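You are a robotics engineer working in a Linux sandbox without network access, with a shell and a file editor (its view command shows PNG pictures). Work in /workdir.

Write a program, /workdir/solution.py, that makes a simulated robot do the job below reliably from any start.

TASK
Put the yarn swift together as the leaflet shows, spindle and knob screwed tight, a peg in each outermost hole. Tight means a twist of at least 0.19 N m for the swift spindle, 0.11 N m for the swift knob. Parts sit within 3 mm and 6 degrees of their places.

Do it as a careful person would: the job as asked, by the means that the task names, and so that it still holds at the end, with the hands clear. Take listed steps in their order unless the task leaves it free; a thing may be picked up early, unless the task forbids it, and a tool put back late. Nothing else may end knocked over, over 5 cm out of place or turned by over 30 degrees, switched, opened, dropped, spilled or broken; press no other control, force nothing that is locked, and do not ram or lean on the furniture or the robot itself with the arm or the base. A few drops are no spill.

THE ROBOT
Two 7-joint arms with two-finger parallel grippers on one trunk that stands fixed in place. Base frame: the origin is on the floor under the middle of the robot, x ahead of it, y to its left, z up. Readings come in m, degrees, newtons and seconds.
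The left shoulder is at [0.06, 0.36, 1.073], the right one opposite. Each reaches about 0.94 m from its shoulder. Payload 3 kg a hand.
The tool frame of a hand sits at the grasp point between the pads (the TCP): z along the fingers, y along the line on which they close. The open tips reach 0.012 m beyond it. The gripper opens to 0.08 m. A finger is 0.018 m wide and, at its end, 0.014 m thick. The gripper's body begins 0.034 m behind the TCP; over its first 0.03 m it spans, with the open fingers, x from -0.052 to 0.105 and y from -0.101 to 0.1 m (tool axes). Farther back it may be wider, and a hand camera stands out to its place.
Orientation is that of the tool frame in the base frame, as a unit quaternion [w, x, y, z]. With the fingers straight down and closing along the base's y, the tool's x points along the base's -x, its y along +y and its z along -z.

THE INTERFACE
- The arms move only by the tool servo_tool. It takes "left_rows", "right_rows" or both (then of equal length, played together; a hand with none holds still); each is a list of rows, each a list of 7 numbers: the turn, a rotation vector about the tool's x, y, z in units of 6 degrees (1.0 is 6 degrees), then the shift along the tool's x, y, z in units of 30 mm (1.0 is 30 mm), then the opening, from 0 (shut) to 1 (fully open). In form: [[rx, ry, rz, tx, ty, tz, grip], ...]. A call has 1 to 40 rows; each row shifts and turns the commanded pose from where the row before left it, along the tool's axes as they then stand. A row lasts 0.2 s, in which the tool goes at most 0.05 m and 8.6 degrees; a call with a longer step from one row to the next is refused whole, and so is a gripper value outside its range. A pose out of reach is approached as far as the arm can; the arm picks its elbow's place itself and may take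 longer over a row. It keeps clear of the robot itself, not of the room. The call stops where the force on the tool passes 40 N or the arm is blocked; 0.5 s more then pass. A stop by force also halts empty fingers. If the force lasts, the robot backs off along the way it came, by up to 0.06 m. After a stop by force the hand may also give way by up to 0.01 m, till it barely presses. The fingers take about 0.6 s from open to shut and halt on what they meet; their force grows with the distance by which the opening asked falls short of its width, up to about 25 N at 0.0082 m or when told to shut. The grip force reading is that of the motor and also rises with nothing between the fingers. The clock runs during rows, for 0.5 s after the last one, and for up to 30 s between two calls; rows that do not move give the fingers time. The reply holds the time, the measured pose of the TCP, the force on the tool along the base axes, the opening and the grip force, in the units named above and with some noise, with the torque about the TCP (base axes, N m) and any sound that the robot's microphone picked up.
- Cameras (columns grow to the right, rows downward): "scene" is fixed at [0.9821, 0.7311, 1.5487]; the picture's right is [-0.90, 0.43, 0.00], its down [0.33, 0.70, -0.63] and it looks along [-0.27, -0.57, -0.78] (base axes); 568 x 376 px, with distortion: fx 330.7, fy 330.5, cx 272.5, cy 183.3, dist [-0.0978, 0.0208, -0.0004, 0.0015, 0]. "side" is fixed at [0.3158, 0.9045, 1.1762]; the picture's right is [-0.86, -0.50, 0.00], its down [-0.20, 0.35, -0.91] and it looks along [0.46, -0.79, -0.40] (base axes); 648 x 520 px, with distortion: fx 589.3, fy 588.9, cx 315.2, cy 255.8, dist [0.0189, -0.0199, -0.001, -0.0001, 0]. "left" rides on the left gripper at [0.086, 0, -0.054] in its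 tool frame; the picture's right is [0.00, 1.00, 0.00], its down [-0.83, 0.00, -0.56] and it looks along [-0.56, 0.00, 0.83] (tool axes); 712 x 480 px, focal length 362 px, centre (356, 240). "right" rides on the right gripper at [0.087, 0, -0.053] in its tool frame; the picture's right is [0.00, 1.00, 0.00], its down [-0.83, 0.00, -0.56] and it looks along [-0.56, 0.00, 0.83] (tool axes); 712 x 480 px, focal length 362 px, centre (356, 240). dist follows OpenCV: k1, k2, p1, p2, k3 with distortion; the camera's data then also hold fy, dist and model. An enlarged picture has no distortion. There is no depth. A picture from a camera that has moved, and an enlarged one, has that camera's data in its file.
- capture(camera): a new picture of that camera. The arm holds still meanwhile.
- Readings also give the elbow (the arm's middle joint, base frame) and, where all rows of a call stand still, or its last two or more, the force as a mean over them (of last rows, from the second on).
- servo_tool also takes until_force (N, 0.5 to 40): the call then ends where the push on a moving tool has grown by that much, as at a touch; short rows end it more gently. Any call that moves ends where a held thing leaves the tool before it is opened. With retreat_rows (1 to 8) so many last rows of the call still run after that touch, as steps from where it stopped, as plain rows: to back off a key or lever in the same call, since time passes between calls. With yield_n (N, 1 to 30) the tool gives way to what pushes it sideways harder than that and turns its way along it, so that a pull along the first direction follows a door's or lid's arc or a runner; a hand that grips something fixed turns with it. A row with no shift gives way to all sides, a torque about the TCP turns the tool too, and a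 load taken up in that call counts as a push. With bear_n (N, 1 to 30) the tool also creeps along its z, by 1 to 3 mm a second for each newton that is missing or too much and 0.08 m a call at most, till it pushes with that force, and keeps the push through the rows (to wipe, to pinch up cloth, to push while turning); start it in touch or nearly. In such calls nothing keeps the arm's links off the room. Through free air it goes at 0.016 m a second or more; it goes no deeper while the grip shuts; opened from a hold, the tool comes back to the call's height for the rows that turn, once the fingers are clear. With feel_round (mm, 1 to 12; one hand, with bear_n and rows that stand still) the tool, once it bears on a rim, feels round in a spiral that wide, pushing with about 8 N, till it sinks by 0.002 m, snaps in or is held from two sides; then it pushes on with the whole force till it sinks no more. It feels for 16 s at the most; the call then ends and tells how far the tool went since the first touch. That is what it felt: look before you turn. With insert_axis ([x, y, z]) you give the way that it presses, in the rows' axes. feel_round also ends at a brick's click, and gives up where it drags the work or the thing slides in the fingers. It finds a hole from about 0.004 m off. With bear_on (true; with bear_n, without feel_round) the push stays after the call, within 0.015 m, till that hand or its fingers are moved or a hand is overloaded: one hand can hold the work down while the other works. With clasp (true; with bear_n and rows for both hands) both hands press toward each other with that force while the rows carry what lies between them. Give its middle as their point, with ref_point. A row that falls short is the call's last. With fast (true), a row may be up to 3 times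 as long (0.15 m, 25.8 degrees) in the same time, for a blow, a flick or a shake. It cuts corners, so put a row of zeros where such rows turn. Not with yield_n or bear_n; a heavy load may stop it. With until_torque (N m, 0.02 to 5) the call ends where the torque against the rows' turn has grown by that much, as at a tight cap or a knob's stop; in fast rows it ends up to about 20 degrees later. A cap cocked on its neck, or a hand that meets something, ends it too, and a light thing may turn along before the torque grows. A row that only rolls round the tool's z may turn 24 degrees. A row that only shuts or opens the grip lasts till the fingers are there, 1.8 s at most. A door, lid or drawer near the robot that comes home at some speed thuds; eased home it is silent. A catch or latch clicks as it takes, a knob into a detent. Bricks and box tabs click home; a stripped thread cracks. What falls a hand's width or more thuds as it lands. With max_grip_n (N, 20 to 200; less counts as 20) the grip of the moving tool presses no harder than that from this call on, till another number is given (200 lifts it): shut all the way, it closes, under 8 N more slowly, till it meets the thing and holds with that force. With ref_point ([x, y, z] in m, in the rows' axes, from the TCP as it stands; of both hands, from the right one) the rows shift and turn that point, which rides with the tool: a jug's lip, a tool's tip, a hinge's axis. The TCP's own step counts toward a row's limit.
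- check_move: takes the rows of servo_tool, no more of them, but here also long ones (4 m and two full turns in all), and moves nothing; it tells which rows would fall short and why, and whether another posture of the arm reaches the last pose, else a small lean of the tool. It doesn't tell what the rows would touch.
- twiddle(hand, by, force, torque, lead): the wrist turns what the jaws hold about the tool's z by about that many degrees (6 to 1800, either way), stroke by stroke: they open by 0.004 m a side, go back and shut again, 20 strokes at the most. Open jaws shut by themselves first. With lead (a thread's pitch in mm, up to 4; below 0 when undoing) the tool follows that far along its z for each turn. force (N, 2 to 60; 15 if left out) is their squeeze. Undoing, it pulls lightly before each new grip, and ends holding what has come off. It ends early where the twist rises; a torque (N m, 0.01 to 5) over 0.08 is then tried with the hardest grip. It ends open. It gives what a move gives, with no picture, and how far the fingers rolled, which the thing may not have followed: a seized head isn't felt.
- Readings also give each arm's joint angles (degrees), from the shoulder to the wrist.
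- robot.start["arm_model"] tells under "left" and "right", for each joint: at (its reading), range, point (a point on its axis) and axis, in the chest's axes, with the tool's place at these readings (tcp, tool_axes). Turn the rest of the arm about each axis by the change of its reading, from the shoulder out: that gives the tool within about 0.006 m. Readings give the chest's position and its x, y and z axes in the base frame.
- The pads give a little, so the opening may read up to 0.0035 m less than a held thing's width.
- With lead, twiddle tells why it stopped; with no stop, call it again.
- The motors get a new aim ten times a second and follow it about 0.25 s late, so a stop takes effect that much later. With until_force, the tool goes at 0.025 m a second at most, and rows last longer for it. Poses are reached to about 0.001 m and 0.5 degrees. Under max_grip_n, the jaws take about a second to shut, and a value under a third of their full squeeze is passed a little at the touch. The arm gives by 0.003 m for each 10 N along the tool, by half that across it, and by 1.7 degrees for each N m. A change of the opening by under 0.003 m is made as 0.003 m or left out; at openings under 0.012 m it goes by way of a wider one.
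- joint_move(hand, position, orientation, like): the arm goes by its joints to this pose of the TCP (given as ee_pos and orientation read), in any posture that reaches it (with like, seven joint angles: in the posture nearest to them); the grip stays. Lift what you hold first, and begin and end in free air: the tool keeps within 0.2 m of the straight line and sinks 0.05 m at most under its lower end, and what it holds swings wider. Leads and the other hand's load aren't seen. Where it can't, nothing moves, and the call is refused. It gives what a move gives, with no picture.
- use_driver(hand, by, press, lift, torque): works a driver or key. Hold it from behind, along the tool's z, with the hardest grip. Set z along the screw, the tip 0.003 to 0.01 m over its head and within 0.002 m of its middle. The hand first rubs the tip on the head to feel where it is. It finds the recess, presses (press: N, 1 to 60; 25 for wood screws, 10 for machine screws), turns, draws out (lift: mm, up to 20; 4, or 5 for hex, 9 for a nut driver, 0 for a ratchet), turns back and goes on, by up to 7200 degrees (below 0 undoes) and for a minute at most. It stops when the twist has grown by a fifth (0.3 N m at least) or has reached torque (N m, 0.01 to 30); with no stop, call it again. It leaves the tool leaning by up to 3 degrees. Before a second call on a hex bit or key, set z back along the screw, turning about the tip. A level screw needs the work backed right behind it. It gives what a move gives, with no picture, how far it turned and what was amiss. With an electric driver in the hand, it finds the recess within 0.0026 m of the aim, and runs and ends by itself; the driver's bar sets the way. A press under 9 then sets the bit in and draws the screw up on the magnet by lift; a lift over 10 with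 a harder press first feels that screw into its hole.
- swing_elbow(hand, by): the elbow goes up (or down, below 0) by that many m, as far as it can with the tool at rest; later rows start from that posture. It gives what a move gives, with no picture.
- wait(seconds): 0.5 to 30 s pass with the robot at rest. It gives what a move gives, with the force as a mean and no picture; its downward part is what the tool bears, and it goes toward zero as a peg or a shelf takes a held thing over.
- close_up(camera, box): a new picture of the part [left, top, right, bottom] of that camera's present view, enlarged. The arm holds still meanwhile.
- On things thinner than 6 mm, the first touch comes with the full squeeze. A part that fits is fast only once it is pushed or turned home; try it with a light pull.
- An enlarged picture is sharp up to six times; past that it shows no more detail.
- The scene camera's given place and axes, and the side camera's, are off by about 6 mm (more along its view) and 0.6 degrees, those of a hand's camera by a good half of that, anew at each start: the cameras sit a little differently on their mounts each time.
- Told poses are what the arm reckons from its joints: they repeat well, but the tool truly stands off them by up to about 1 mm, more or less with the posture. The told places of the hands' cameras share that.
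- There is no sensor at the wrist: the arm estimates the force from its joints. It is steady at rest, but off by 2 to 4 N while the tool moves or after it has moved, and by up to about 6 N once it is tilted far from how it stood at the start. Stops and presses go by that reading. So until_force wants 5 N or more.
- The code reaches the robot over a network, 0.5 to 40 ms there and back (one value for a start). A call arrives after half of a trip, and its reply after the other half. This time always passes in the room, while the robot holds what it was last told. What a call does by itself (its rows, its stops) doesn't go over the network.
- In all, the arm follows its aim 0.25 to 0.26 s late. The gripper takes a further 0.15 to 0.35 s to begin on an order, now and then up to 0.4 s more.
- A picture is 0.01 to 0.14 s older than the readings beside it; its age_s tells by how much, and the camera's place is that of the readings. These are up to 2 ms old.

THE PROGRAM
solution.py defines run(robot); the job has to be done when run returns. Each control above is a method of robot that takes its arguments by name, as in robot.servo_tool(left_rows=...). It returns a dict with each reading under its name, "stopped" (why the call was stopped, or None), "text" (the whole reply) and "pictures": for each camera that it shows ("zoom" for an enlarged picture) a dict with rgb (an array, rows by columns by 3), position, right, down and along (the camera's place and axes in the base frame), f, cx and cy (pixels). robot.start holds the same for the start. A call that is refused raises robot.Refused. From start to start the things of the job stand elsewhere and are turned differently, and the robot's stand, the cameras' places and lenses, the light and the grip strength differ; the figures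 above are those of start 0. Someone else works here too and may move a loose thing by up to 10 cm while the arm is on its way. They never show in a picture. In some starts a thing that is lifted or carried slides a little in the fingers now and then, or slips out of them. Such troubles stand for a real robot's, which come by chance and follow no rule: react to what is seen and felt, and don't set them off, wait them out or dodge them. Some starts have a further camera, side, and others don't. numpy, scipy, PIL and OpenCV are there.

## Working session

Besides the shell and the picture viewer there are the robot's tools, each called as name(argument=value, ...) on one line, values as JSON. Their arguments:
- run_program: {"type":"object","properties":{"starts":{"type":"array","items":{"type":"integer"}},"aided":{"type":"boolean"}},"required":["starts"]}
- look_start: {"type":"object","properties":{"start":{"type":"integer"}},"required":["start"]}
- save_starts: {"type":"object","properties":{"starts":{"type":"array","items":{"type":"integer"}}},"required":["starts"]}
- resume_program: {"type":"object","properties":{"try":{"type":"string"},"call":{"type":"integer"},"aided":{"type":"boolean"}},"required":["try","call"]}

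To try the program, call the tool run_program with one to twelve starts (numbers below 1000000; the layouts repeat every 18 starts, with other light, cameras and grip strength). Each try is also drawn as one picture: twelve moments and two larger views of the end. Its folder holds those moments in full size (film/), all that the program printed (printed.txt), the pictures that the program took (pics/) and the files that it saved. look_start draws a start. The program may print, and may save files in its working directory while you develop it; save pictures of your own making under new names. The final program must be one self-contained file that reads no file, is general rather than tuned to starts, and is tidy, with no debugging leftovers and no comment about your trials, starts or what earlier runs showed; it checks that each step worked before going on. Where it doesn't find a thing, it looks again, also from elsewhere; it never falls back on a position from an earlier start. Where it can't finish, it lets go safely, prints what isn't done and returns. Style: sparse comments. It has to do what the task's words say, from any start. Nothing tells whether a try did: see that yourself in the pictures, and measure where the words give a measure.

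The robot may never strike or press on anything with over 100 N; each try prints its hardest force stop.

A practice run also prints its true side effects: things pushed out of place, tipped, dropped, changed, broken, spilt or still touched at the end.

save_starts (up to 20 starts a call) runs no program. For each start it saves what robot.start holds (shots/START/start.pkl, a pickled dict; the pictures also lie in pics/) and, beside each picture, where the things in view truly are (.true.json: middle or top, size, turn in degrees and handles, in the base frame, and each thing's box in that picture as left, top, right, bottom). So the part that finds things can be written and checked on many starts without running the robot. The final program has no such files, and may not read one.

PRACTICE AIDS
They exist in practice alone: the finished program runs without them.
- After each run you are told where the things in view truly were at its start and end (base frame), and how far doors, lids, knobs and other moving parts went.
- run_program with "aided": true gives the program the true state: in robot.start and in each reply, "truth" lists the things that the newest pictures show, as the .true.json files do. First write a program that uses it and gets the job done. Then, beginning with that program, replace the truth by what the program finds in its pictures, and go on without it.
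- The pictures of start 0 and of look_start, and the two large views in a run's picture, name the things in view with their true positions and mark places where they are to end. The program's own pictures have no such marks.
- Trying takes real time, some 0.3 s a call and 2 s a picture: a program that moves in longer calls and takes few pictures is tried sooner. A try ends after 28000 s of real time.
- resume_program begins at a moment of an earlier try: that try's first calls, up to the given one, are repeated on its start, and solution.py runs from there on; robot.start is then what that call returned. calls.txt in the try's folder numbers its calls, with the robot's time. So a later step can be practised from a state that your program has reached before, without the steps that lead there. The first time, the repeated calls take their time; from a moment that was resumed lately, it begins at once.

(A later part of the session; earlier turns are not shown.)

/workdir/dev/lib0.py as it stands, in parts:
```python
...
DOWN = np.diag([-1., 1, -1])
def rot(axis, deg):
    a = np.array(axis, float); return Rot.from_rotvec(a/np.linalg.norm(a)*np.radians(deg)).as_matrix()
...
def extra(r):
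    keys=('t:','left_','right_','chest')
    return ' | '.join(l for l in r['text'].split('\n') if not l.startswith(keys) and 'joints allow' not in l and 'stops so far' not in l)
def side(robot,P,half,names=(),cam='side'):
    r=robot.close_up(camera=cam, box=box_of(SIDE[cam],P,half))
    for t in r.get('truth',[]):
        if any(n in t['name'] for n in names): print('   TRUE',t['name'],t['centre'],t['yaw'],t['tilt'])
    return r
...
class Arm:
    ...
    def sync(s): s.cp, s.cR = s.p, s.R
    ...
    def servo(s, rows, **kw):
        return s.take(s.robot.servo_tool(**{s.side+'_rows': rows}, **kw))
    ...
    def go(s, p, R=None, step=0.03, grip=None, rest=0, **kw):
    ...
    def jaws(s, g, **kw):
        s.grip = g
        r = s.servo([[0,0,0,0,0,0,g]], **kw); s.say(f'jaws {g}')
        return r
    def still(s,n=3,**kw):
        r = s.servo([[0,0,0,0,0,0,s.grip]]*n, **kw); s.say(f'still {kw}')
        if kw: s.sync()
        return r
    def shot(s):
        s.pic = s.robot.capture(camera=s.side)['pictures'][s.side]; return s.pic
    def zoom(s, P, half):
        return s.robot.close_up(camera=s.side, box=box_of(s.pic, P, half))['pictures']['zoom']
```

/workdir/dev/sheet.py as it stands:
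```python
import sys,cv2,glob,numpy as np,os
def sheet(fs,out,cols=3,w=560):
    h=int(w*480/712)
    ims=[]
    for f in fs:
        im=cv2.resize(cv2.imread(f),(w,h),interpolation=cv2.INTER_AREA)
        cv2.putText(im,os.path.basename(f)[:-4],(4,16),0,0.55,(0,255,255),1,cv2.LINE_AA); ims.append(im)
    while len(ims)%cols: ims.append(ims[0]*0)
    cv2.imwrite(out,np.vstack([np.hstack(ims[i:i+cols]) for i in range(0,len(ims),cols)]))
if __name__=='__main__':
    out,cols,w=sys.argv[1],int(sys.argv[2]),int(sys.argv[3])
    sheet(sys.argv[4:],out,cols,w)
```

resume_program(try="009_start0", call=66, aided=true)

```text
start 0: the program ran to its end; ended at 218 s after 9 calls; force stops 0; side effects: none; picture: runs/010_start0/film.png
truly, at the start (base frame, m): cross foot middle [0.755, -0.077, 0.74], turned 0.0 degrees; spacer ring middle [0.578, 0.221, 0.739], turned 174.0 degrees; lower arm middle [0.755, 0.418, 0.738], turned 0.0 degrees; upper arm middle [0.755, 0.493, 0.738], turned 0.0 degrees; yarn peg middle [0.695, -0.162, 0.774], turned -90.0 degrees; yarn peg middle [0.755, -0.162, 0.774], turned -90.0 degrees; yarn peg middle [0.815, -0.162, 0.774], turned -90.0 degrees; yarn peg middle [0.875, -0.162, 0.774], turned -90.0 degrees; swift spindle middle [0.591, -0.085, 0.74], turned -132.0 degrees; swift knob middle [0.813, 0.012, 0.74], turned -22.0 degrees; swift base middle [0.755, 0.168, 0.74], turned -90.0 degrees; swift board middle [0.755, 0.168, 0.73], turned -90.0 degrees
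truly, at the end (base frame, m): cross foot middle [0.748, 0.167, 0.74], turned -7.0 degrees; spacer ring middle [0.578, 0.221, 0.739], turned 174.0 degrees; lower arm middle [0.755, 0.418, 0.738], turned 0.0 degrees; upper arm middle [0.755, 0.493, 0.738], turned 0.0 degrees; yarn peg middle [0.695, -0.162, 0.774], turned -90.0 degrees; yarn peg middle [0.755, -0.162, 0.774], turned -90.0 degrees; yarn peg middle [0.815, -0.162, 0.774], turned -90.0 degrees; yarn peg middle [0.875, -0.162, 0.774], turned -90.0 degrees; swift spindle middle [0.748, 0.167, 0.773], turned -14.0 degrees; swift knob middle [0.813, 0.012, 0.74], turned -22.0 degrees; swift base middle [0.748, 0.167, 0.74], turned -98.0 degrees; swift board middle [0.755, 0.168, 0.73], turned -90.0 degrees; swift leaflet middle [1.086, 0.042, 0.853], turned -88.0 degrees
L go err [-0.6  0.1  8. ] 0.3d [753.4 168.1 788. ] F [-1.1 -0.2  0.6] M [-0.05 -0.21  0.09] w 0.0078 24.8 t 93.1 stopped in row 17 (left hand): the force on the tool changed by as much as was asked; the commanded pose now lies on the row's line, as far along as the tool got
   TRUE cross foot [0.754, 0.168, 0.74] 0.0 0
   TRUE swift spindle [0.754, 0.168, 0.778] -8.0 0
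   TRUE swift base [0.754, 0.168, 0.74] -90.0 0
L tw [751.6 167.9 786.4] F [ 0.2 -0.6 -0.4] M [0.1  0.   0.02] w 0.0148 0.1 t 133.1 fingers rolled: 720.0 | strokes: 5
   TRUE cross foot [0.752, 0.168, 0.74] -2.0 0
   TRUE swift spindle [0.752, 0.168, 0.776] -7.0 0
   TRUE swift base [0.752, 0.168, 0.74] -93.0 0
L tw [750.  168.1 783.2] F [-0.7 -1.3  0.5] M [ 0.02 -0.14 -0.07] w 0.0148 0.1 t 193.1 fingers rolled: 950.0 | strokes: 6
   TRUE cross foot [0.751, 0.167, 0.74] -5.0 0
   TRUE swift spindle [0.751, 0.167, 0.773] 123.0 0
   TRUE swift base [0.751, 0.167, 0.74] -96.0 0
L tw [748.9 167.7 782.9] F [-0.8  0.4 -0.3] M [-0.03 -0.08 -0.13] w 0.0148 0.1 t 217.7 fingers rolled: 70.0 | strokes: 3 | stopped: it turns too hard, or the strokes slip, at about 0.16 N m
   TRUE cross foot [0.748, 0.167, 0.74] -7.0 0
   TRUE swift spindle [0.748, 0.167, 0.773] -14.0 0
   TRUE swift base [0.748, 0.167, 0.74] -98.0 0
[-3.0, 54.8, 23.6, 82.9, -26.0, 47.7, -118.9]
```

```bash
cd /workdir; tail -1 runs/010_start0/calls.txt; cat >> dev/lib0.py <<'EOF'
def frame(x,z):
    z=np.array(z,float); z/=np.linalg.norm(z); x=np.array(x,float); x=x-z*(x@z); x/=np.linalg.norm(x)
    return np.column_stack([x,np.cross(z,x),z])
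def truth(r,names):
    return ' '.join(f"{t['name'].split()[-1]} {t['centre']} {t['yaw']} t{t['tilt']}" for t in r.get('truth',[]) if any(n in t['name'] for n in names))
def yaw(R): return np.degrees(np.arctan2(-R[1,0],-R[0,0]))
EOF
cat dev/lib0.py > solution.py; cat >> solution.py <<'EOF'
def run(robot):
    robot.start=robot.wait(seconds=0.5)
    L, Rr = Arm(robot,'left'), Arm(robot,'right')
    N=['spindle','base']
    L.grip=0.5
    L.go([0.7485,0.1672,0.80],rot(Z,30)@DOWN,grip=0.5)
    L.go([0.7485,0.1672,0.77],until_force=6,step=0.002)
    L.go([0.7485,0.1672,0.783])
    for i in range(3):
        r=L.servo([[0,0,0.5,0,0,0,0.5]]); print('free',round(yaw(L.R),1),L.M[2])
    L.sync()
    L.jaws(0)
    for i in range(14):
        r=L.servo([[0,0,0.5,0,0,0,0]]); print(round(yaw(L.R),1),L.M[2],L.F,truth(r,N))
    r=robot.wait(seconds=2); print(r['left_moment'], truth(r,N))
    L.jaws(0.3); r=robot.wait(seconds=1); print(r['left_moment'], truth(r,N))
    side(robot,[0.754,0.168,0.77],0.04,N)
EOF
```

```text
75 217.8 s close_up
```

resume_program(try="010_start0", call=75, aided=true)

```text
start 0: the program ran to its end; ended at 248 s after 26 calls; force stops 0; side effects: none; picture: runs/011_start0/film.png
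truly, at the start (base frame, m): cross foot middle [0.755, -0.077, 0.74], turned 0.0 degrees; spacer ring middle [0.578, 0.221, 0.739], turned 174.0 degrees; lower arm middle [0.755, 0.418, 0.738], turned 0.0 degrees; upper arm middle [0.755, 0.493, 0.738], turned 0.0 degrees; yarn peg middle [0.695, -0.162, 0.774], turned -90.0 degrees; yarn peg middle [0.755, -0.162, 0.774], turned -90.0 degrees; yarn peg middle [0.815, -0.162, 0.774], turned -90.0 degrees; yarn peg middle [0.875, -0.162, 0.774], turned -90.0 degrees; swift spindle middle [0.591, -0.085, 0.74], turned -132.0 degrees; swift knob middle [0.813, 0.012, 0.74], turned -22.0 degrees; swift base middle [0.755, 0.168, 0.74], turned -90.0 degrees; swift board middle [0.755, 0.168, 0.73], turned -90.0 degrees
truly, at the end (base frame, m): cross foot middle [0.747, 0.167, 0.74], turned -8.0 degrees; spacer ring middle [0.578, 0.221, 0.739], turned 174.0 degrees; lower arm middle [0.755, 0.418, 0.738], turned 0.0 degrees; upper arm middle [0.755, 0.493, 0.738], turned 0.0 degrees; yarn peg middle [0.695, -0.162, 0.774], turned -90.0 degrees; yarn peg middle [0.755, -0.162, 0.774], turned -90.0 degrees; yarn peg middle [0.815, -0.162, 0.774], turned -90.0 degrees; yarn peg middle [0.875, -0.162, 0.774], turned -90.0 degrees; swift spindle middle [0.747, 0.167, 0.773], turned -19.0 degrees; swift knob middle [0.813, 0.012, 0.74], turned -22.0 degrees; swift base middle [0.747, 0.167, 0.74], turned -99.0 degrees; swift board middle [0.755, 0.168, 0.73], turned -90.0 degrees; swift leaflet middle [1.086, 0.042, 0.853], turned -88.0 degrees
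L go err [0.6 1.  0.9] 0.5d [749.1 168.2 800.9] F [-2.1 -0.7 -0.4] M [ 0.07 -0.31 -0.01] w 0.0398 0.1 t 224.6 
L go err [0.8 0.6 6.5] 0.7d [749.3 167.8 776.5] F [-1.8 -0.1  1.9] M [-0.18 -0.28  0.04] w 0.0398 0.1 t 228.4 stopped in row 16 (left hand): the force on the tool changed by as much as was asked; the commanded pose now lies on the row's line, as far along as the tool got
L go err [-0.5  0.1  0.1] 0.0d [748.  167.3 783.1] F [ 0.9  0.3 -0.8] M [-0.01 -0.01  0.02] w 0.0398 0.0 t 229.1 
free 26.9 -0.16
free 23.8 -0.02
free 21.0 -0.09
L jaws 0 [748.2 166.9 783.1] F [-0.2 -2.8  1.6] M [ 0.28 -0.09 -0.07] w 0.0078 25.0 t 232.6 
17.9 0.01 [-0.5 -0.5 -1.3] spindle [0.748, 0.167, 0.773] -15.0 t0 base [0.748, 0.167, 0.74] -98.0 t0
14.8 -0.06 [-0.9 -2.6 -0.2] spindle [0.748, 0.167, 0.773] -15.0 t0 base [0.748, 0.167, 0.74] -98.0 t0
12.1 0.0 [ 0.1 -2.  -1.6] spindle [0.748, 0.167, 0.773] -15.0 t0 base [0.748, 0.167, 0.74] -98.0 t0
8.7 0.08 [-0.7 -0.1 -0.4] spindle [0.748, 0.167, 0.773] -15.0 t0 base [0.748, 0.167, 0.74] -98.0 t0
5.8 -0.06 [-1.9 -0.2 -1.4] spindle [0.748, 0.167, 0.773] -17.0 t0 base [0.748, 0.167, 0.74] -98.0 t0
2.9 0.1 [ 0.3 -0.7  0.2] spindle [0.748, 0.167, 0.773] -17.0 t0 base [0.748, 0.167, 0.74] -98.0 t0
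0.1 0.08 [-0.9 -2.4 -2. ] spindle [0.748, 0.167, 0.773] -18.0 t0 base [0.748, 0.167, 0.74] -98.0 t0
-2.9 0.1 [ 1.2 -1.1 -1. ] spindle [0.748, 0.167, 0.773] -18.0 t0 base [0.748, 0.167, 0.74] -98.0 t0
-6.1 -0.07 [-1.9 -1.2 -0.8] spindle [0.748, 0.167, 0.773] -18.0 t0 base [0.748, 0.167, 0.74] -98.0 t0
-9.2 -0.01 [ 1.3 -2.3 -3.2] spindle [0.748, 0.167, 0.773] -18.0 t0 base [0.748, 0.167, 0.74] -98.0 t0
-11.8 0.05 [ 0.3 -1.9 -0.8] spindle [0.748, 0.167, 0.773] -18.0 t0 base [0.748, 0.167, 0.74] -98.0 t0
-14.8 0.16 [-1.8 -0.2 -0.2] spindle [0.748, 0.167, 0.773] -18.0 t0 base [0.748, 0.167, 0.74] -98.0 t0
-17.9 -0.01 [-1.9  0.  -1.2] spindle [0.748, 0.167, 0.773] -19.0 t0 base [0.748, 0.167, 0.74] -98.0 t0
-20.9 -0.03 [-0.2 -1.4 -1.2] spindle [0.747, 0.167, 0.773] -19.0 t0 base [0.747, 0.167, 0.74] -99.0 t0
[0.03, -0.12, -0.06] spindle [0.747, 0.167, 0.773] -19.0 t0 base [0.747, 0.167, 0.74] -99.0 t0
L jaws 0.3 [748.1 167.1 783.1] F [-1.9 -0.2 -1.2] M [ 0.03 -0.13 -0.05] w 0.0237 0.2 t 246.8 
[0.03, -0.13, -0.05] spindle [0.747, 0.167, 0.773] -19.0 t0 base [0.747, 0.167, 0.74] -99.0 t0
   TRUE swift spindle [0.747, 0.167, 0.773] -19.0 0
   TRUE swift base [0.747, 0.167, 0.74] -99.0 0
```

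```bash
cd /workdir; tail -1 runs/011_start0/calls.txt; cat >> dev/lib0.py <<'EOF'
def orbit(A,c,deg,n,**kw):
    rows=[]; p,R=A.cp.copy(),A.cR.copy()
    for i in range(n):
        Q=rot(Z,deg/n); p2=c+Q@(p-c)
        rows.append([float(v) for v in [*(R.T@Z*deg/n/6),*(R.T@(p2-p)/0.03),A.grip]]); p,R=p2,Q@R
    r=A.servo(rows,**kw)
    if r['stopped']: A.sync()
    else: A.cp,A.cR=p,R
    return r
EOF
cat dev/lib0.py > solution.py; cat >> solution.py <<'EOF'
def run(robot):
    robot.start=robot.wait(seconds=0.5)
    L, Rr = Arm(robot,'left'), Arm(robot,'right')
    N=['spindle','base']
    c=np.array([0.747,0.167,0.758])
    L.go([0.7485,0.1672,0.86],grip=0.6)
    R=rot(Z,-130)@rot(Y,38)@DOWN
    L.go([0.7485,0.1672,0.86],rot(Z,-100)@DOWN)
    g=c+[0,0,0.010]-R[:,2]*0.002
    L.go(g+[0,0,0.09],R); print(L.q)
    L.go(g-R[:,2]*0.04+[0,0,0.02],R)
    L.go(g,R,until_force=6); print(L.q)
    side(robot,c,0.05,N)
    L.jaws(0)
    side(robot,c,0.05,N)
    for i in range(6):
        r=orbit(L,c,-3,1); print(round(yaw(L.R),1),L.M[2],L.F,L.width,truth(r,N),extra(r))
    L.go(L.cp-[0,0,0.005])
    for i in range(16):
        r=orbit(L,c,-3,1); print(round(yaw(L.R),1),L.M[2],L.F,L.width,truth(r,N),extra(r))
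    print(L.q)
    side(robot,c,0.05,N)
EOF
```

```text
101 248.3 s close_up
```

resume_program(try="011_start0", call=101, aided=true)

```text
start 0: the program ran to its end; ended at 278 s after 33 calls; force stops 0; side effects: swift spindle is still touched; picture: runs/012_start0/film.png
truly, at the start (base frame, m): cross foot middle [0.755, -0.077, 0.74], turned 0.0 degrees; spacer ring middle [0.578, 0.221, 0.739], turned 174.0 degrees; lower arm middle [0.755, 0.418, 0.738], turned 0.0 degrees; upper arm middle [0.755, 0.493, 0.738], turned 0.0 degrees; yarn peg middle [0.695, -0.162, 0.774], turned -90.0 degrees; yarn peg middle [0.755, -0.162, 0.774], turned -90.0 degrees; yarn peg middle [0.815, -0.162, 0.774], turned -90.0 degrees; yarn peg middle [0.875, -0.162, 0.774], turned -90.0 degrees; swift spindle middle [0.591, -0.085, 0.74], turned -132.0 degrees; swift knob middle [0.813, 0.012, 0.74], turned -22.0 degrees; swift base middle [0.755, 0.168, 0.74], turned -90.0 degrees; swift board middle [0.755, 0.168, 0.73], turned -90.0 degrees
truly, at the end (base frame, m): cross foot middle [0.746, 0.167, 0.74], turned -17.0 degrees; spacer ring middle [0.578, 0.221, 0.739], turned 174.0 degrees; lower arm middle [0.755, 0.418, 0.738], turned 0.0 degrees; upper arm middle [0.755, 0.493, 0.738], turned 0.0 degrees; yarn peg middle [0.695, -0.162, 0.774], turned -90.0 degrees; yarn peg middle [0.755, -0.162, 0.774], turned -90.0 degrees; yarn peg middle [0.815, -0.162, 0.774], turned -90.0 degrees; yarn peg middle [0.875, -0.162, 0.774], turned -90.0 degrees; swift spindle middle [0.746, 0.167, 0.773], turned -43.0 degrees; swift knob middle [0.813, 0.012, 0.74], turned -22.0 degrees; swift base middle [0.746, 0.167, 0.74], turned -107.0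 degrees; swift board middle [0.755, 0.168, 0.73], turned -90.0 degrees; swift leaflet middle [1.086, 0.042, 0.853], turned -88.0 degrees
99.0 t0 
-138.9 0.17 [-0.1 -1.7  0.4] 0.0252 spindle [0.746, 0.166, 0.773] -27.0 t0 base [0.746, 0.166, 0.74] -101.0 t0 
-142.1 0.14 [ 2.7 -1.   0.6] 0.0252 spindle [0.746, 0.167, 0.773] -30.0 t0 base [0.746, 0.167, 0.74] -102.0 t0 
-145.0 -0.04 [-1.5 -1.4 -1.5] 0.0252 spindle [0.746, 0.167, 0.773] -32.0 t0 base [0.746, 0.167, 0.74] -105.0 t0 
-148.0 0.12 [ 1.5 -2.  -0.3] 0.0252 spindle [0.746, 0.167, 0.773] -34.0 t0 base [0.746, 0.167, 0.74] -107.0 t0 
L go err [-0.4  0.1  5.1] 0.3d [745.6 166.4 769.7] F [-2.6  0.2  9.3] M [0.2  0.19 0.05] w 0.0252 25.1 t 265.9 
-150.5 0.07 [-4.6 -0.6  8.9] 0.0252 spindle [0.746, 0.167, 0.773] -35.0 t0 base [0.746, 0.167, 0.74] -107.0 t0 
-153.8 0.13 [-2.8  0.4  9.1] 0.0252 spindle [0.746, 0.167, 0.773] -36.0 t0 base [0.746, 0.167, 0.74] -107.0 t0 
-156.2 -0.01 [-2.4 -0.5  8.6] 0.0252 spindle [0.746, 0.167, 0.773] -38.0 t0 base [0.746, 0.167, 0.74] -107.0 t0 
-159.4 0.08 [-1.7 -1.4  8.2] 0.0252 spindle [0.746, 0.167, 0.773] -39.0 t0 base [0.746, 0.167, 0.74] -107.0 t0 
-162.3 0.23 [-0.9 -3.1  8.1] 0.0252 spindle [0.746, 0.167, 0.773] -40.0 t0 base [0.746, 0.167, 0.74] -107.0 t0 
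-165.5 0.24 [ 0.1 -1.7  8.6] 0.0252 spindle [0.746, 0.167, 0.773] -41.0 t0 base [0.746, 0.167, 0.74] -107.0 t0 
-168.6 0.08 [-0.9 -1.3  6.3] 0.0252 spindle [0.746, 0.167, 0.773] -41.0 t0 base [0.746, 0.167, 0.74] -107.0 t0 
-171.5 0.05 [ 0.1 -1.7  6.3] 0.0252 spindle [0.746, 0.167, 0.773] -41.0 t0 base [0.746, 0.167, 0.74] -107.0 t0 
-174.7 0.1 [-0.6 -1.8  5.2] 0.0252 spindle [0.746, 0.167, 0.773] -41.0 t0 base [0.746, 0.167, 0.74] -107.0 t0 
-177.6 0.23 [ 1.9 -3.   5.1] 0.0252 spindle [0.746, 0.167, 0.773] -42.0 t0 base [0.746, 0.167, 0.74] -107.0 t0 
179.7 0.25 [ 2.  -2.8  6.6] 0.0252 spindle [0.746, 0.167, 0.773] -42.0 t0 base [0.746, 0.167, 0.74] -107.0 t0 
176.5 0.17 [ 1.8 -3.2  7.6] 0.0252 spindle [0.746, 0.167, 0.773] -42.0 t0 base [0.746, 0.167, 0.74] -107.0 t0 
173.5 0.14 [ 0.6 -5.3  5.1] 0.0252 spindle [0.746, 0.167, 0.773] -42.0 t0 base [0.746, 0.167, 0.74] -107.0 t0 
170.4 0.18 [-2.9 -4.1  4.6] 0.0252 spindle [0.746, 0.167, 0.773] -43.0 t0 base [0.746, 0.167, 0.74] -107.0 t0 
167.2 0.1 [ 0.6 -4.1  2.7] 0.0252 spindle [0.746, 0.167, 0.773] -43.0 t0 base [0.746, 0.167, 0.74] -107.0 t0 
164.5 0.23 [ 0.4 -4.5  4.4] 0.0252 spindle [0.746, 0.167, 0.773] -43.0 t0 base [0.746, 0.167, 0.74] -107.0 t0 
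[7.7, 54.8, 0.9, 83.8, -125.0, -5.5, -61.0]
   TRUE swift spindle [0.746, 0.167, 0.773] -43.0 0
   TRUE swift base [0.746, 0.167, 0.74] -107.0 0
```

```bash
cd /workdir; head -14 runs/012_start0/printed.txt | cut -c1-200; python3 dev/sheet.py view/s.png 3 500 $(ls runs/012_start0/pics/*.png | grep -v 000_ | tail -3)
```

```text
L go err [-0.4  0.3  0.2] 0.1d [748.1 167.5 860.2] F [-1.4 -1.7 -1.6] M [ 0.12 -0.26 -0.06] w 0.0476 0.1 t 250.7 
L go err [-0.2  0.  -0.3] 0.6d [748.3 167.2 859.7] F [-0.9 -0.3 -1. ] M [-0.07 -0.09  0.02] w 0.0476 0.1 t 253.7 
L go err [-0.1  0.9  0.5] 0.5d [746.1 167.  860.1] F [-0.2 -2.  -0.5] M [ 0.07  0.03 -0.14] w 0.0476 0.1 t 255.6 
[22.1, 40.9, -0.9, 94.5, -54.3, 44.9, -68.5]
L go err [0.  0.7 0.7] 0.5d [730.4 147.9 821.8] F [ 0.4 -0.7 -0.3] M [ 0.06  0.04 -0.2 ] w 0.0476 0.0 t 256.6 
L go err [ 0.3  0.5 -0.1] 0.5d [746.5 166.6 769.5] F [ 0.1 -0.2 -1.6] M [ 0.02 -0.06  0.  ] w 0.0476 0.1 t 259.4 
[23.1, 51.7, -2.9, 89.6, -57.6, 40.7, -62.6]
   TRUE swift spindle [0.747, 0.167, 0.773] -19.0 0
   TRUE swift base [0.747, 0.167, 0.74] -99.0 0
L jaws 0 [746.4 166.4 769.7] F [ 0.1 -0.7 -1.4] M [ 0.04 -0.01  0.04] w 0.0252 25.2 t 260.6 
   TRUE swift spindle [0.747, 0.167, 0.773] -19.0 0
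   TRUE swift base [0.747, 0.167, 0.74] -99.0 0
-132.9 0.01 [2.7 1.1 1.2] 0.0252 spindle [0.747, 0.167, 0.773] -22.0 t0 base [0.747, 0.167, 0.74] -99.0 t0 
-135.8 0.11 [ 2.2 -0.9  1.3] 0.0252 spindle [0.747, 0.167, 0.773] -25.0 t0 base [0.747, 0.167, 0.74] -99.0 t0 
```

View /workdir/view/s.png

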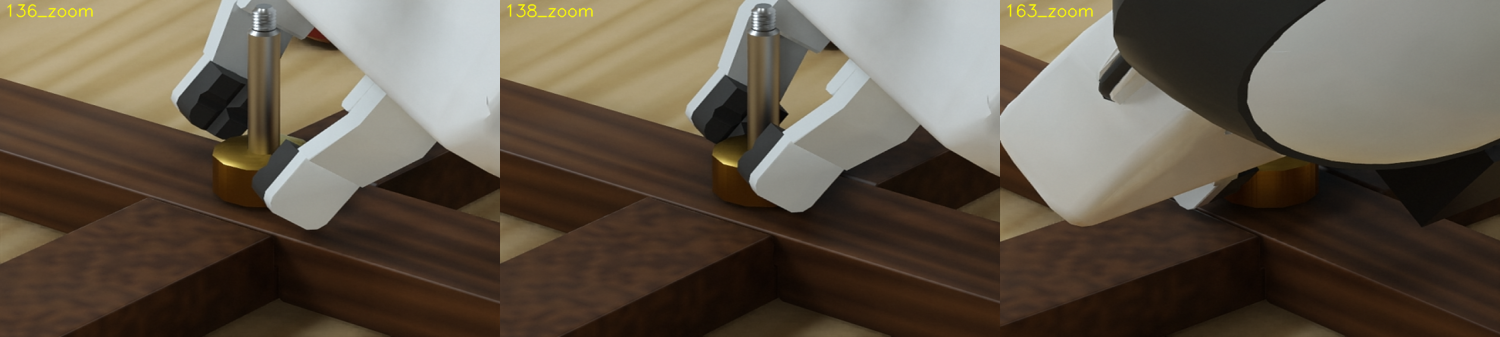

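```bash
cd /workdir; tail -1 runs/012_start0/calls.txt; cat dev/lib0.py > solution.py; cat >> solution.py <<'EOF'
def run(robot):
    robot.start=robot.wait(seconds=0.5)
    L, Rr = Arm(robot,'left'), Arm(robot,'right')
    N=['spindle','base']
    c=np.array([0.7462,0.1668,0.758])
    L.jaws(0.6); L.sync(); L.go(L.cp+[0,0,0.01])
    R=rot(Z,-135)@rot(Y,38)@DOWN
    g=c+[0,0,0.010]-R[:,2]*0.002
    def back():
        L.servo(L.rows(g,R,grip=0.6)); L.cp,L.cR=g,R
    L.go(g+[0,0,0.005],R); back()
    def test(tag,T):
        r=orbit(L,c,-30,15,until_torque=T); print(tag,T,'turned',round(-135-yaw(L.R),1),L.M[2],L.F[2],truth(r,N),extra(r)[:60])
    for T in (0.05,0.1,0.15,0.2):
        test('free',T); back()
    for T in (0.15,0.2,0.25,0.3,0.35,0.4):
        L.servo([[0,0,0,0,0,0,0]]); L.grip=0
        test('nopress',T); L.servo([[0,0,0,0,0,0,0.6]]); back()
    for T in (0.3,0.4,0.5,0.6):
        L.servo([[0,0,0,0,0,0,0]]); L.grip=0; L.servo(L.rows(g-[0,0,0.005],R)); L.cp=g-[0,0,0.005]
        test('press',T); L.servo([[0,0,0,0,0,0,0.6]]); back()
    L.go(g-R[:,2]*0.04+[0,0,0.03]); L.go([0.7462,0.1668,0.85],rot(Z,-100)@DOWN)
    L.go([0.7462,0.1668,0.80]); L.jaws(0)
    for i in range(5): L.servo([[0,0,0,0,0,0.1,0]]); print(L.p,L.F)
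EOF
```

```text
134 278.1 s close_up
```

resume_program(try="012_start0", call=134, aided=true)

```text
start 0: the program ran to its end; ended at 396 s after 66 calls; force stops 0; side effects: swift spindle is still touched; picture: runs/013_start0/film.png
truly, at the start (base frame, m): cross foot middle [0.755, -0.077, 0.74], turned 0.0 degrees; spacer ring middle [0.578, 0.221, 0.739], turned 174.0 degrees; lower arm middle [0.755, 0.418, 0.738], turned 0.0 degrees; upper arm middle [0.755, 0.493, 0.738], turned 0.0 degrees; yarn peg middle [0.695, -0.162, 0.774], turned -90.0 degrees; yarn peg middle [0.755, -0.162, 0.774], turned -90.0 degrees; yarn peg middle [0.815, -0.162, 0.774], turned -90.0 degrees; yarn peg middle [0.875, -0.162, 0.774], turned -90.0 degrees; swift spindle middle [0.591, -0.085, 0.74], turned -132.0 degrees; swift knob middle [0.813, 0.012, 0.74], turned -22.0 degrees; swift base middle [0.755, 0.168, 0.74], turned -90.0 degrees; swift board middle [0.755, 0.168, 0.73], turned -90.0 degrees
truly, at the end (base frame, m): cross foot middle [0.747, 0.166, 0.74], turned -129.0 degrees; spacer ring middle [0.578, 0.221, 0.739], turned 174.0 degrees; lower arm middle [0.755, 0.418, 0.738], turned 0.0 degrees; upper arm middle [0.755, 0.493, 0.738], turned 0.0 degrees; yarn peg middle [0.695, -0.162, 0.774], turned -90.0 degrees; yarn peg middle [0.755, -0.162, 0.774], turned -90.0 degrees; yarn peg middle [0.815, -0.162, 0.774], turned -90.0 degrees; yarn peg middle [0.875, -0.162, 0.774], turned -90.0 degrees; swift spindle middle [0.747, 0.166, 0.773], turned -158.0 degrees; swift knob middle [0.813, 0.012, 0.74], turned -22.0 degrees; swift base middle [0.747, 0.166, 0.74], turned 141.0 degrees; swift board middle [0.755,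 0.168, 0.73], turned -90.0 degrees; swift leaflet middle [1.086, 0.042, 0.853], turned -88.0 degrees
67, 0.74] -107.0 t0 
free 0.1 turned 6.6 -0.08 -0.5 spindle [0.746, 0.167, 0.773] -43.0 t0 base [0.746, 0.167, 0.74] -107.0 t0 stopped in row 5 (left hand): the torque grew by the amount 
free 0.15 turned 28.6 -0.09 -0.4 spindle [0.746, 0.167, 0.773] -43.0 t0 base [0.746, 0.167, 0.74] -107.0 t0 stopped in row 15 (left hand): the torque grew by the amount
free 0.2 turned 29.9 -0.15 -1.6 spindle [0.746, 0.167, 0.773] -43.0 t0 base [0.746, 0.167, 0.74] -107.0 t0 
nopress 0.15 turned 2.4 -0.17 0.2 spindle [0.747, 0.167, 0.773] -44.0 t0 base [0.747, 0.167, 0.74] -108.0 t0 stopped in row 3 (left hand): the torque grew by the amount 
nopress 0.2 turned 23.8 -0.26 -1.2 spindle [0.747, 0.167, 0.773] -60.0 t0 base [0.747, 0.167, 0.74] -124.0 t0 stopped in row 13 (left hand): the torque grew by the amount
nopress 0.25 turned 29.4 -0.01 -0.7 spindle [0.747, 0.167, 0.773] -82.0 t0 base [0.747, 0.167, 0.74] -146.0 t0 
nopress 0.3 turned 29.5 -0.12 -1.0 spindle [0.747, 0.167, 0.773] -109.0 t0 base [0.747, 0.167, 0.74] -173.0 t0 
nopress 0.35 turned 29.6 -0.14 -0.8 spindle [0.747, 0.166, 0.773] -135.0 t0 base [0.747, 0.166, 0.74] 161.0 t0 
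nopress 0.4 turned 29.7 0.03 -0.6 spindle [0.748, 0.165, 0.773] -157.0 t0 base [0.748, 0.166, 0.74] 140.0 t0 
press 0.3 turned 5.8 -0.18 0.5 spindle [0.748, 0.165, 0.773] -156.0 t0 base [0.748, 0.165, 0.74] 141.0 t0 stopped in row 5 (left hand): the torque grew by the amount 
press 0.4 turned 2.5 -0.54 1.6 spindle [0.746, 0.167, 0.773] -156.0 t0 base [0.746, 0.167, 0.74] 141.0 t0 stopped in row 3 (left hand): the torque grew by the amount 
press 0.5 turned 18.7 -0.19 -1.9 spindle [0.747, 0.166, 0.773] -157.0 t0 base [0.747, 0.166, 0.74] 141.0 t0 stopped in row 11 (left hand): the torque grew by the amount
press 0.6 turned 29.4 0.15 5.2 spindle [0.746, 0.167, 0.773] -158.0 t0 base [0.746, 0.167, 0.74] 141.0 t0 
L go err [0.5 0.1 0. ] 0.2d [728.4 148.6 831.1] F [ 0.3 -1.3  0.5] M [ 0.08 -0.02 -0.23] w 0.0481 0.0 t 387.1 
L go err [ 0.5 -0.3  0.2] 0.4d [746.7 166.5 850.2] F [-0.3 -0.2  1.6] M [ 0.03 -0.02 -0.15] w 0.0481 0.0 t 389.4 
L go err [ 0.1 -0.4 -0.1] 0.3d [746.3 166.4 799.9] F [-0.8 -0.5  0.6] M [-0.02 -0.12 -0.02] w 0.0481 0.1 t 390.4 
L jaws 0 [745.9 166.2 799.9] F [-1.9 -0.6 -1.1] M [-0.08 -0.18  0.03] w 0.0073 25.0 t 391.9 
[0.746  0.1662 0.7999] [-4.3 -1.1  4. ]
[0.7461 0.1662 0.7998] [-6.   1.   9.6]
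[0.7462 0.1662 0.7998] [-8.8  1.9 14.7]
[0.7463 0.1662 0.7974] [-10.8   1.9  18.1]
[0.7465 0.1661 0.7974] [-13.    2.8  22.3]
```

```bash
cd /workdir; cat dev/lib0.py > solution.py; cat >> solution.py <<'EOF'
def run(robot):
    robot.start=robot.wait(seconds=0.5)
    L, Rr = Arm(robot,'left'), Arm(robot,'right')
    L.say=lambda tag: print(tag[:40],(L.p*1000).round(1),L.F,L.width,extra(L.r)[:70]) if L.r['stopped'] or 'jaws' in tag or 'still' in tag else None
    c=np.array([0.7462,0.1668,0.0]); psi=-17
    L.jaws(0.6); L.sync(); L.go(L.cp+[0,0,0.01]); L.go(L.cp-L.cR[:,2]*0.04+[0,0,0.04])
    L.go(c+[0,0,0.87],rot(Z,-90)@DOWN); L.go([0.578,0.221,0.85],DOWN,grip=0.8)
    L.go([0.578,0.221,0.747]); L.jaws(0); L.go([0.578,0.221,0.84]); L.go(c+[0,0,0.84]); L.go(c+[0,0,0.835],rest=2)
    L.shot(); side(robot,c+[0,0,0.8],0.05,['ring','spindle'])
    L.go(c+[0,0,0.775],until_force=6,step=0.003); side(robot,c+[0,0,0.8],0.05,['ring','spindle'])
    L.jaws(0.8); L.go(c+[0,0,0.86])
    # lower arm
    off=0.03
    L.go([0.755-off,0.418,0.86],grip=0.7); L.go([0.755-off,0.418,0.744]); L.jaws(0); L.go([0.755-off,0.418,0.84])
    Q=rot(Z,psi-90); g=c+Q@[-off,0,0]
    L.go(g+[0,0,0.84],Q@DOWN); L.go(g+[0,0,0.833],rest=2); L.shot()
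    L.go(g+[0,0,0.79],until_force=6,step=0.003); side(robot,c+[0,0,0.8],0.05,['ring','spindle','lower'])
    L.jaws(0.7); L.go(g+[0,0,0.86]); side(robot,c+[0,0,0.8],0.1,['ring','spindle','lower'])
    off=0.035
    L.go([0.755-off,0.493,0.86],DOWN); L.go([0.755-off,0.493,0.744]); L.jaws(0); L.go([0.755-off,0.493,0.84])
    Q=rot(Z,psi); g=c+Q@[-off,0,0]
    L.go(g+[0,0,0.84],Q@DOWN); L.go(g+[0,0,0.833],rest=2); L.shot()
    L.go(g+[0,0,0.79],until_force=6,step=0.003); side(robot,c+[0,0,0.8],0.05,['ring','spindle','arm'])
    L.jaws(0.7); L.go(g+[0,0,0.86]); side(robot,c+[0,0,0.8],0.1,['ring','spindle','arm'])
    L.shot(); L.zoom(c+[0,0,0.8],0.03)
EOF
```

```text
(no output)
```

resume_program(try="012_start0", call=134, aided=true)

```text
start 0: the program ran to its end; ended at 338 s after 43 calls; force stops 0; side effects: none; picture: runs/014_start0/film.png
truly, at the start (base frame, m): cross foot middle [0.755, -0.077, 0.74], turned 0.0 degrees; spacer ring middle [0.578, 0.221, 0.739], turned 174.0 degrees; lower arm middle [0.755, 0.418, 0.738], turned 0.0 degrees; upper arm middle [0.755, 0.493, 0.738], turned 0.0 degrees; yarn peg middle [0.695, -0.162, 0.774], turned -90.0 degrees; yarn peg middle [0.755, -0.162, 0.774], turned -90.0 degrees; yarn peg middle [0.815, -0.162, 0.774], turned -90.0 degrees; yarn peg middle [0.875, -0.162, 0.774], turned -90.0 degrees; swift spindle middle [0.591, -0.085, 0.74], turned -132.0 degrees; swift knob middle [0.813, 0.012, 0.74], turned -22.0 degrees; swift base middle [0.755, 0.168, 0.74], turned -90.0 degrees; swift board middle [0.755, 0.168, 0.73], turned -90.0 degrees
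truly, at the end (base frame, m): cross foot middle [0.746, 0.167, 0.74], turned -17.0 degrees; spacer ring middle [0.746, 0.167, 0.775], turned 174.0 degrees; lower arm middle [0.755, 0.419, 0.738], turned -1.0 degrees; upper arm middle [0.746, 0.168, 0.794], turned -17.0 degrees; yarn peg middle [0.695, -0.162, 0.774], turned -90.0 degrees; yarn peg middle [0.755, -0.162, 0.774], turned -90.0 degrees; yarn peg middle [0.815, -0.162, 0.774], turned -90.0 degrees; yarn peg middle [0.875, -0.162, 0.774], turned -90.0 degrees; swift spindle middle [0.746, 0.167, 0.773], turned -43.0 degrees; swift knob middle [0.813, 0.012, 0.74], turned -22.0 degrees; swift base middle [0.746, 0.167, 0.74], turned -107.0 degrees; swift board middle [0.755, 0.168, 0.73], turned -90.0 degrees; swift leaflet middle [1.086, 0.042, 0.853], turned -88.0 degrees
jaws 0.6 [746.  167.4 767.2] [-0.3 -1.3 -0.4] 0.0481 
jaws 0 [579.4 222.8 747.6] [-0.8 -1.  -0.7] 0.0351 
   TRUE spacer ring [0.745, 0.167, 0.828] 174.0 0
   TRUE swift spindle [0.746, 0.167, 0.773] -43.0 0
go err [0.9 0.1 8.7] 0.5d [747.1 166.9 783.7] [ 0.2 -2.3  0.2] 0.0351 stopped in row 20 (left hand): the force on the tool changed by as muc
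   TRUE spacer ring [0.746, 0.167, 0.775] 174.0 0
   TRUE swift spindle [0.746, 0.167, 0.773] -43.0 0
jaws 0.8 [747.1 166.9 783.6] [ 0.2 -2.3  0.2] 0.0642 
jaws 0 [724.6 418.7 744.9] [ 1.5 -1.7 -1. ] 0.0317 
go err [ -1.    1.  -18.8] 0.2d [724.  419.  821.2] [-0.4  0.2 -0.6] 0.0 stopped in row 4 (left hand): the held thing left the tool; the comman
   TRUE spacer ring [0.746, 0.167, 0.775] 174.0 0
   TRUE lower arm [0.755, 0.419, 0.738] -1.0 0
   TRUE swift spindle [0.746, 0.167, 0.773] -43.0 0
jaws 0.7 [754.3 195.6 789.6] [-0.7 -0.7  2.4] 0.0556 
   TRUE spacer ring [0.746, 0.167, 0.775] 174.0 0
   TRUE lower arm [0.755, 0.419, 0.738] -1.0 0
   TRUE swift spindle [0.746, 0.167, 0.773] -43.0 0
jaws 0 [719.7 492.7 743.3] [-0.1 -1.3 -1.3] 0.0317 
go err [ 0.1  0.3 18.2] 0.2d [712.8 177.3 808.2] [-0.3  0.5  0.6] 0.0317 stopped in row 10 (left hand): the force on the tool changed by as muc
   TRUE spacer ring [0.746, 0.167, 0.775] 174.0 0
   TRUE lower arm [0.755, 0.419, 0.738] -1.0 0
   TRUE upper arm [0.747, 0.167, 0.803] -17.0 0
   TRUE swift spindle [0.746, 0.167, 0.773] -43.0 0
jaws 0.7 [712.8 177.2 808.3] [ 0.7 -0.1  0.6] 0.0559 
   TRUE spacer ring [0.746, 0.167, 0.775] 174.0 0
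   TRUE lower arm [0.755, 0.419, 0.738] -1.0 0
   TRUE upper arm [0.746, 0.168, 0.794] -17.0 2
   TRUE swift spindle [0.746, 0.167, 0.773] -43.0 0
```

```bash
cd /workdir; sed -n '148,160p' runs/014_start0/calls.txt | tr '\n' ';'; cat dev/lib0.py > solution.py; cat >> solution.py <<'EOF'
def run(robot):
    robot.start=robot.wait(seconds=0.5)
    L, Rr = Arm(robot,'left'), Arm(robot,'right')
    L.say=lambda tag: print(tag[:40],(L.p*1000).round(1),L.F,L.width,extra(L.r)[:150]) if L.r['stopped'] or 'jaws 0 ' in tag+' ' or 'still' in tag or 'tw' in tag else None
    c=np.array([0.7462,0.1670,0.0]); psi=-17
    L.grip=0.8
    off=0.03
    for k in range(3):
        L.go([0.755-off,0.418,0.86],DOWN,grip=0.7); L.go([0.755-off,0.418,0.743]); L.jaws(0); L.go([0.755-off,0.418,0.84])
        if L.width>0.02: break
    Q=rot(Z,psi-90); g=c+Q@[-off,0,0]
    L.go(g+[0,0,0.84],Q@DOWN); L.go(g+[0,0,0.833],rest=2); L.shot()
    L.go(g+[0,0,0.79],until_force=6,step=0.003); side(robot,c+[0,0,0.8],0.05,['lower'])
    if L.p[2]>0.803: L.still(bear_n=8,feel_round=2)
    L.jaws(0.7); L.go(g+[0,0,0.86]); side(robot,c+[0,0,0.8],0.1,['lower'])
    off=0.035
    L.go([0.755-off,0.493,0.86],DOWN); L.go([0.755-off,0.493,0.743]); L.jaws(0); L.go([0.755-off,0.493,0.84])
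    Q=rot(Z,psi); g=c+Q@[-off,0,0]
    L.go(g+[0,0,0.84],Q@DOWN); L.go(g+[0,0,0.833],rest=2); L.shot()
    L.go(g+[0,0,0.79],until_force=6,step=0.003); side(robot,c+[0,0,0.8],0.05,['arm'])
    if L.p[2]>0.803: L.still(bear_n=8,feel_round=2); side(robot,c+[0,0,0.8],0.05,['arm'])
    L.jaws(0.7); L.go(g+[0,0,0.86]); side(robot,c+[0,0,0.8],0.1,['ring','spindle','arm'])
    L.shot(); L.zoom(c+[0,0,0.8],0.03)
EOF
```

```text
148 301.6 s servo_tool;149 301.6 s close_up;150 302.8 s servo_tool;151 303.9 s servo_tool;152 306.3 s servo_tool;153 307.6 s servo_tool;154 309.0 s servo_tool;155 310.0 s servo_tool;156 313.8 s servo_tool;157 314.9 s servo_tool;158 314.9 s capture;159 318.5 s servo_tool;160 318.5 s close_up;
```

resume_program(try="014_start0", call=151, aided=true)

```text
start 0: the program ran to its end; ended at 342 s after 29 calls; force stops 0; side effects: none; picture: runs/015_start0/film.png
truly, at the start (base frame, m): cross foot middle [0.755, -0.077, 0.74], turned 0.0 degrees; spacer ring middle [0.578, 0.221, 0.739], turned 174.0 degrees; lower arm middle [0.755, 0.418, 0.738], turned 0.0 degrees; upper arm middle [0.755, 0.493, 0.738], turned 0.0 degrees; yarn peg middle [0.695, -0.162, 0.774], turned -90.0 degrees; yarn peg middle [0.755, -0.162, 0.774], turned -90.0 degrees; yarn peg middle [0.815, -0.162, 0.774], turned -90.0 degrees; yarn peg middle [0.875, -0.162, 0.774], turned -90.0 degrees; swift spindle middle [0.591, -0.085, 0.74], turned -132.0 degrees; swift knob middle [0.813, 0.012, 0.74], turned -22.0 degrees; swift base middle [0.755, 0.168, 0.74], turned -90.0 degrees; swift board middle [0.755, 0.168, 0.73], turned -90.0 degrees
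truly, at the end (base frame, m): cross foot middle [0.746, 0.167, 0.74], turned -17.0 degrees; spacer ring middle [0.746, 0.167, 0.775], turned 174.0 degrees; lower arm middle [0.746, 0.167, 0.794], turned -107.0 degrees; upper arm middle [0.746, 0.167, 0.794], turned -17.0 degrees; yarn peg middle [0.695, -0.162, 0.774], turned -90.0 degrees; yarn peg middle [0.755, -0.162, 0.774], turned -90.0 degrees; yarn peg middle [0.815, -0.162, 0.774], turned -90.0 degrees; yarn peg middle [0.875, -0.162, 0.774], turned -90.0 degrees; swift spindle middle [0.746, 0.167, 0.773], turned -43.0 degrees; swift knob middle [0.813, 0.012, 0.74], turned -22.0 degrees; swift base middle [0.746, 0.167, 0.74], turned -107.0 degrees; swift board middle [0.755, 0.168, 0.73], turned -90.0 degrees; swift leaflet middle [1.086, 0.042, 0.853], turned -88.0 degrees
jaws 0 [724.  418.4 744. ] [-1.2  1.2 -0.2] 0.0317 
go err [-0.3  0.5 10. ] 0.1d [754.7 196.2 800. ] [0.2 0.4 0.9] 0.0317 stopped in row 13 (left hand): the force on the tool changed by as much as was asked; the commanded pose now lies on the row's line, as far along as t
   TRUE lower arm [0.746, 0.167, 0.794] -107.0 0
   TRUE lower arm [0.746, 0.167, 0.794] -107.0 0
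jaws 0 [719.7 492.6 743.8] [ 0.  -1.  -1.1] 0.0317 
go err [-0.2 -0.  18.9] 0.3d [712.5 177.2 808.9] [-0.6 -0.9  0.4] 0.0317 stopped in row 10 (left hand): the force on the tool changed by as much as was asked; the commanded pose now lies on the row's line, as far along as t
   TRUE lower arm [0.746, 0.167, 0.794] -107.0 0
   TRUE upper arm [0.747, 0.167, 0.803] -17.0 0
still {'bear_n': 8, 'feel_round': 2} [711.6 177.5 799. ] [-0.7 -0.9  1. ] 0.0317 the left tool went since the first touch: [-0.0011, 0.0003, -0.0093] | stopped in row 3 (left hand): it sank and bears again, or is held from two side
   TRUE lower arm [0.746, 0.167, 0.794] -107.0 0
   TRUE upper arm [0.746, 0.167, 0.794] -17.0 1
   TRUE spacer ring [0.746, 0.167, 0.775] 174.0 0
   TRUE lower arm [0.746, 0.167, 0.794] -107.0 0
   TRUE upper arm [0.746, 0.167, 0.794] -17.0 0
   TRUE swift spindle [0.746, 0.167, 0.773] -43.0 0
```

```bash
cd /workdir; tail -1 runs/015_start0/calls.txt; python3 dev/sheet.py view/s.png 3 500 $(ls runs/015_start0/pics/*.png | grep -v 000_ | tail -9 | sed -n '1p;2p;4p;7,9p')
cat dev/lib0.py > solution.py; cat >> solution.py <<'EOF'
def run(robot):
    robot.start=robot.wait(seconds=0.5)
    L, Rr = Arm(robot,'left'), Arm(robot,'right')
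    L.say=lambda tag: print(tag[:40],(L.p*1000).round(1),L.F,L.width,extra(L.r)[:110]) if L.r['stopped'] or 'jaws 0 ' in tag+' ' or 'still' in tag or 'tw' in tag else None
    c=np.array([0.7462,0.1670,0.0]); psi=-17
    L.grip=0.7
    R=rot(Z,-25)@rot(Y,-20)@DOWN
    k=np.array([0.813,0.012,0.745])
    L.go([0.78,0.02,0.87],R)
    L.go(k+[0,0,0.06],R); L.go(k,until_force=6); L.jaws(0); L.go(k+[0,0,0.02]); L.go(k+[-0.1,-0.06,0.02]); 
    k=k+[-0.1,-0.06,0]
    L.go(k-[0,0,0.002],until_force=6); L.jaws(0.7); L.go(k+[0,0,0.06]); L.go(k+[0,0,0.06],DOWN)
    r=side(robot,k,0.05,['knob']); k=np.array([t['centre'] for t in r['truth'] if 'knob' in t['name']][0]); k[2]=0.744
    L.go(k+[0,0,0.05]); L.go(k); L.jaws(0); L.go(k+[0,0,0.11]); L.go(c+[0,0,0.854],rot(Z,90)@DOWN); L.go(c+[0,0,0.84],rest=2); L.shot()
    L.go(c+[0,0,0.81],until_force=6,step=0.002); side(robot,c+[0,0,0.81],0.03,['knob'])
    def turn(deg,T):
        n=int(np.ceil(abs(deg)/15)); y0=yaw(L.R)
        r=L.servo([[0,0,deg/n/6,0,0,deg/n/360/30 if L.grip==0 else 0,L.grip]]*n,**({'until_torque':T} if T else {}))
        print('turn',deg,round(y0),round(yaw(L.R)),(L.p*1000).round(1),L.F,L.M[2],truth(r,['knob','base','upper']),extra(r)[:50])
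        return r
    for i in range(9):
        y0=yaw(L.R); r=turn(270,0.15)
        if r['stopped']: break
        L.servo([[0,0,0,0,0,0,0.5]]); L.grip=0.5
        L.servo([[0,0,-270/12/6,0,0,0,0.5]]*12); L.servo([[0,0,0,0,0,0,0]]); L.grip=0
    side(robot,c+[0,0,0.81],0.03,['knob'])
EOF
```

```text
180 341.7 s close_up
```

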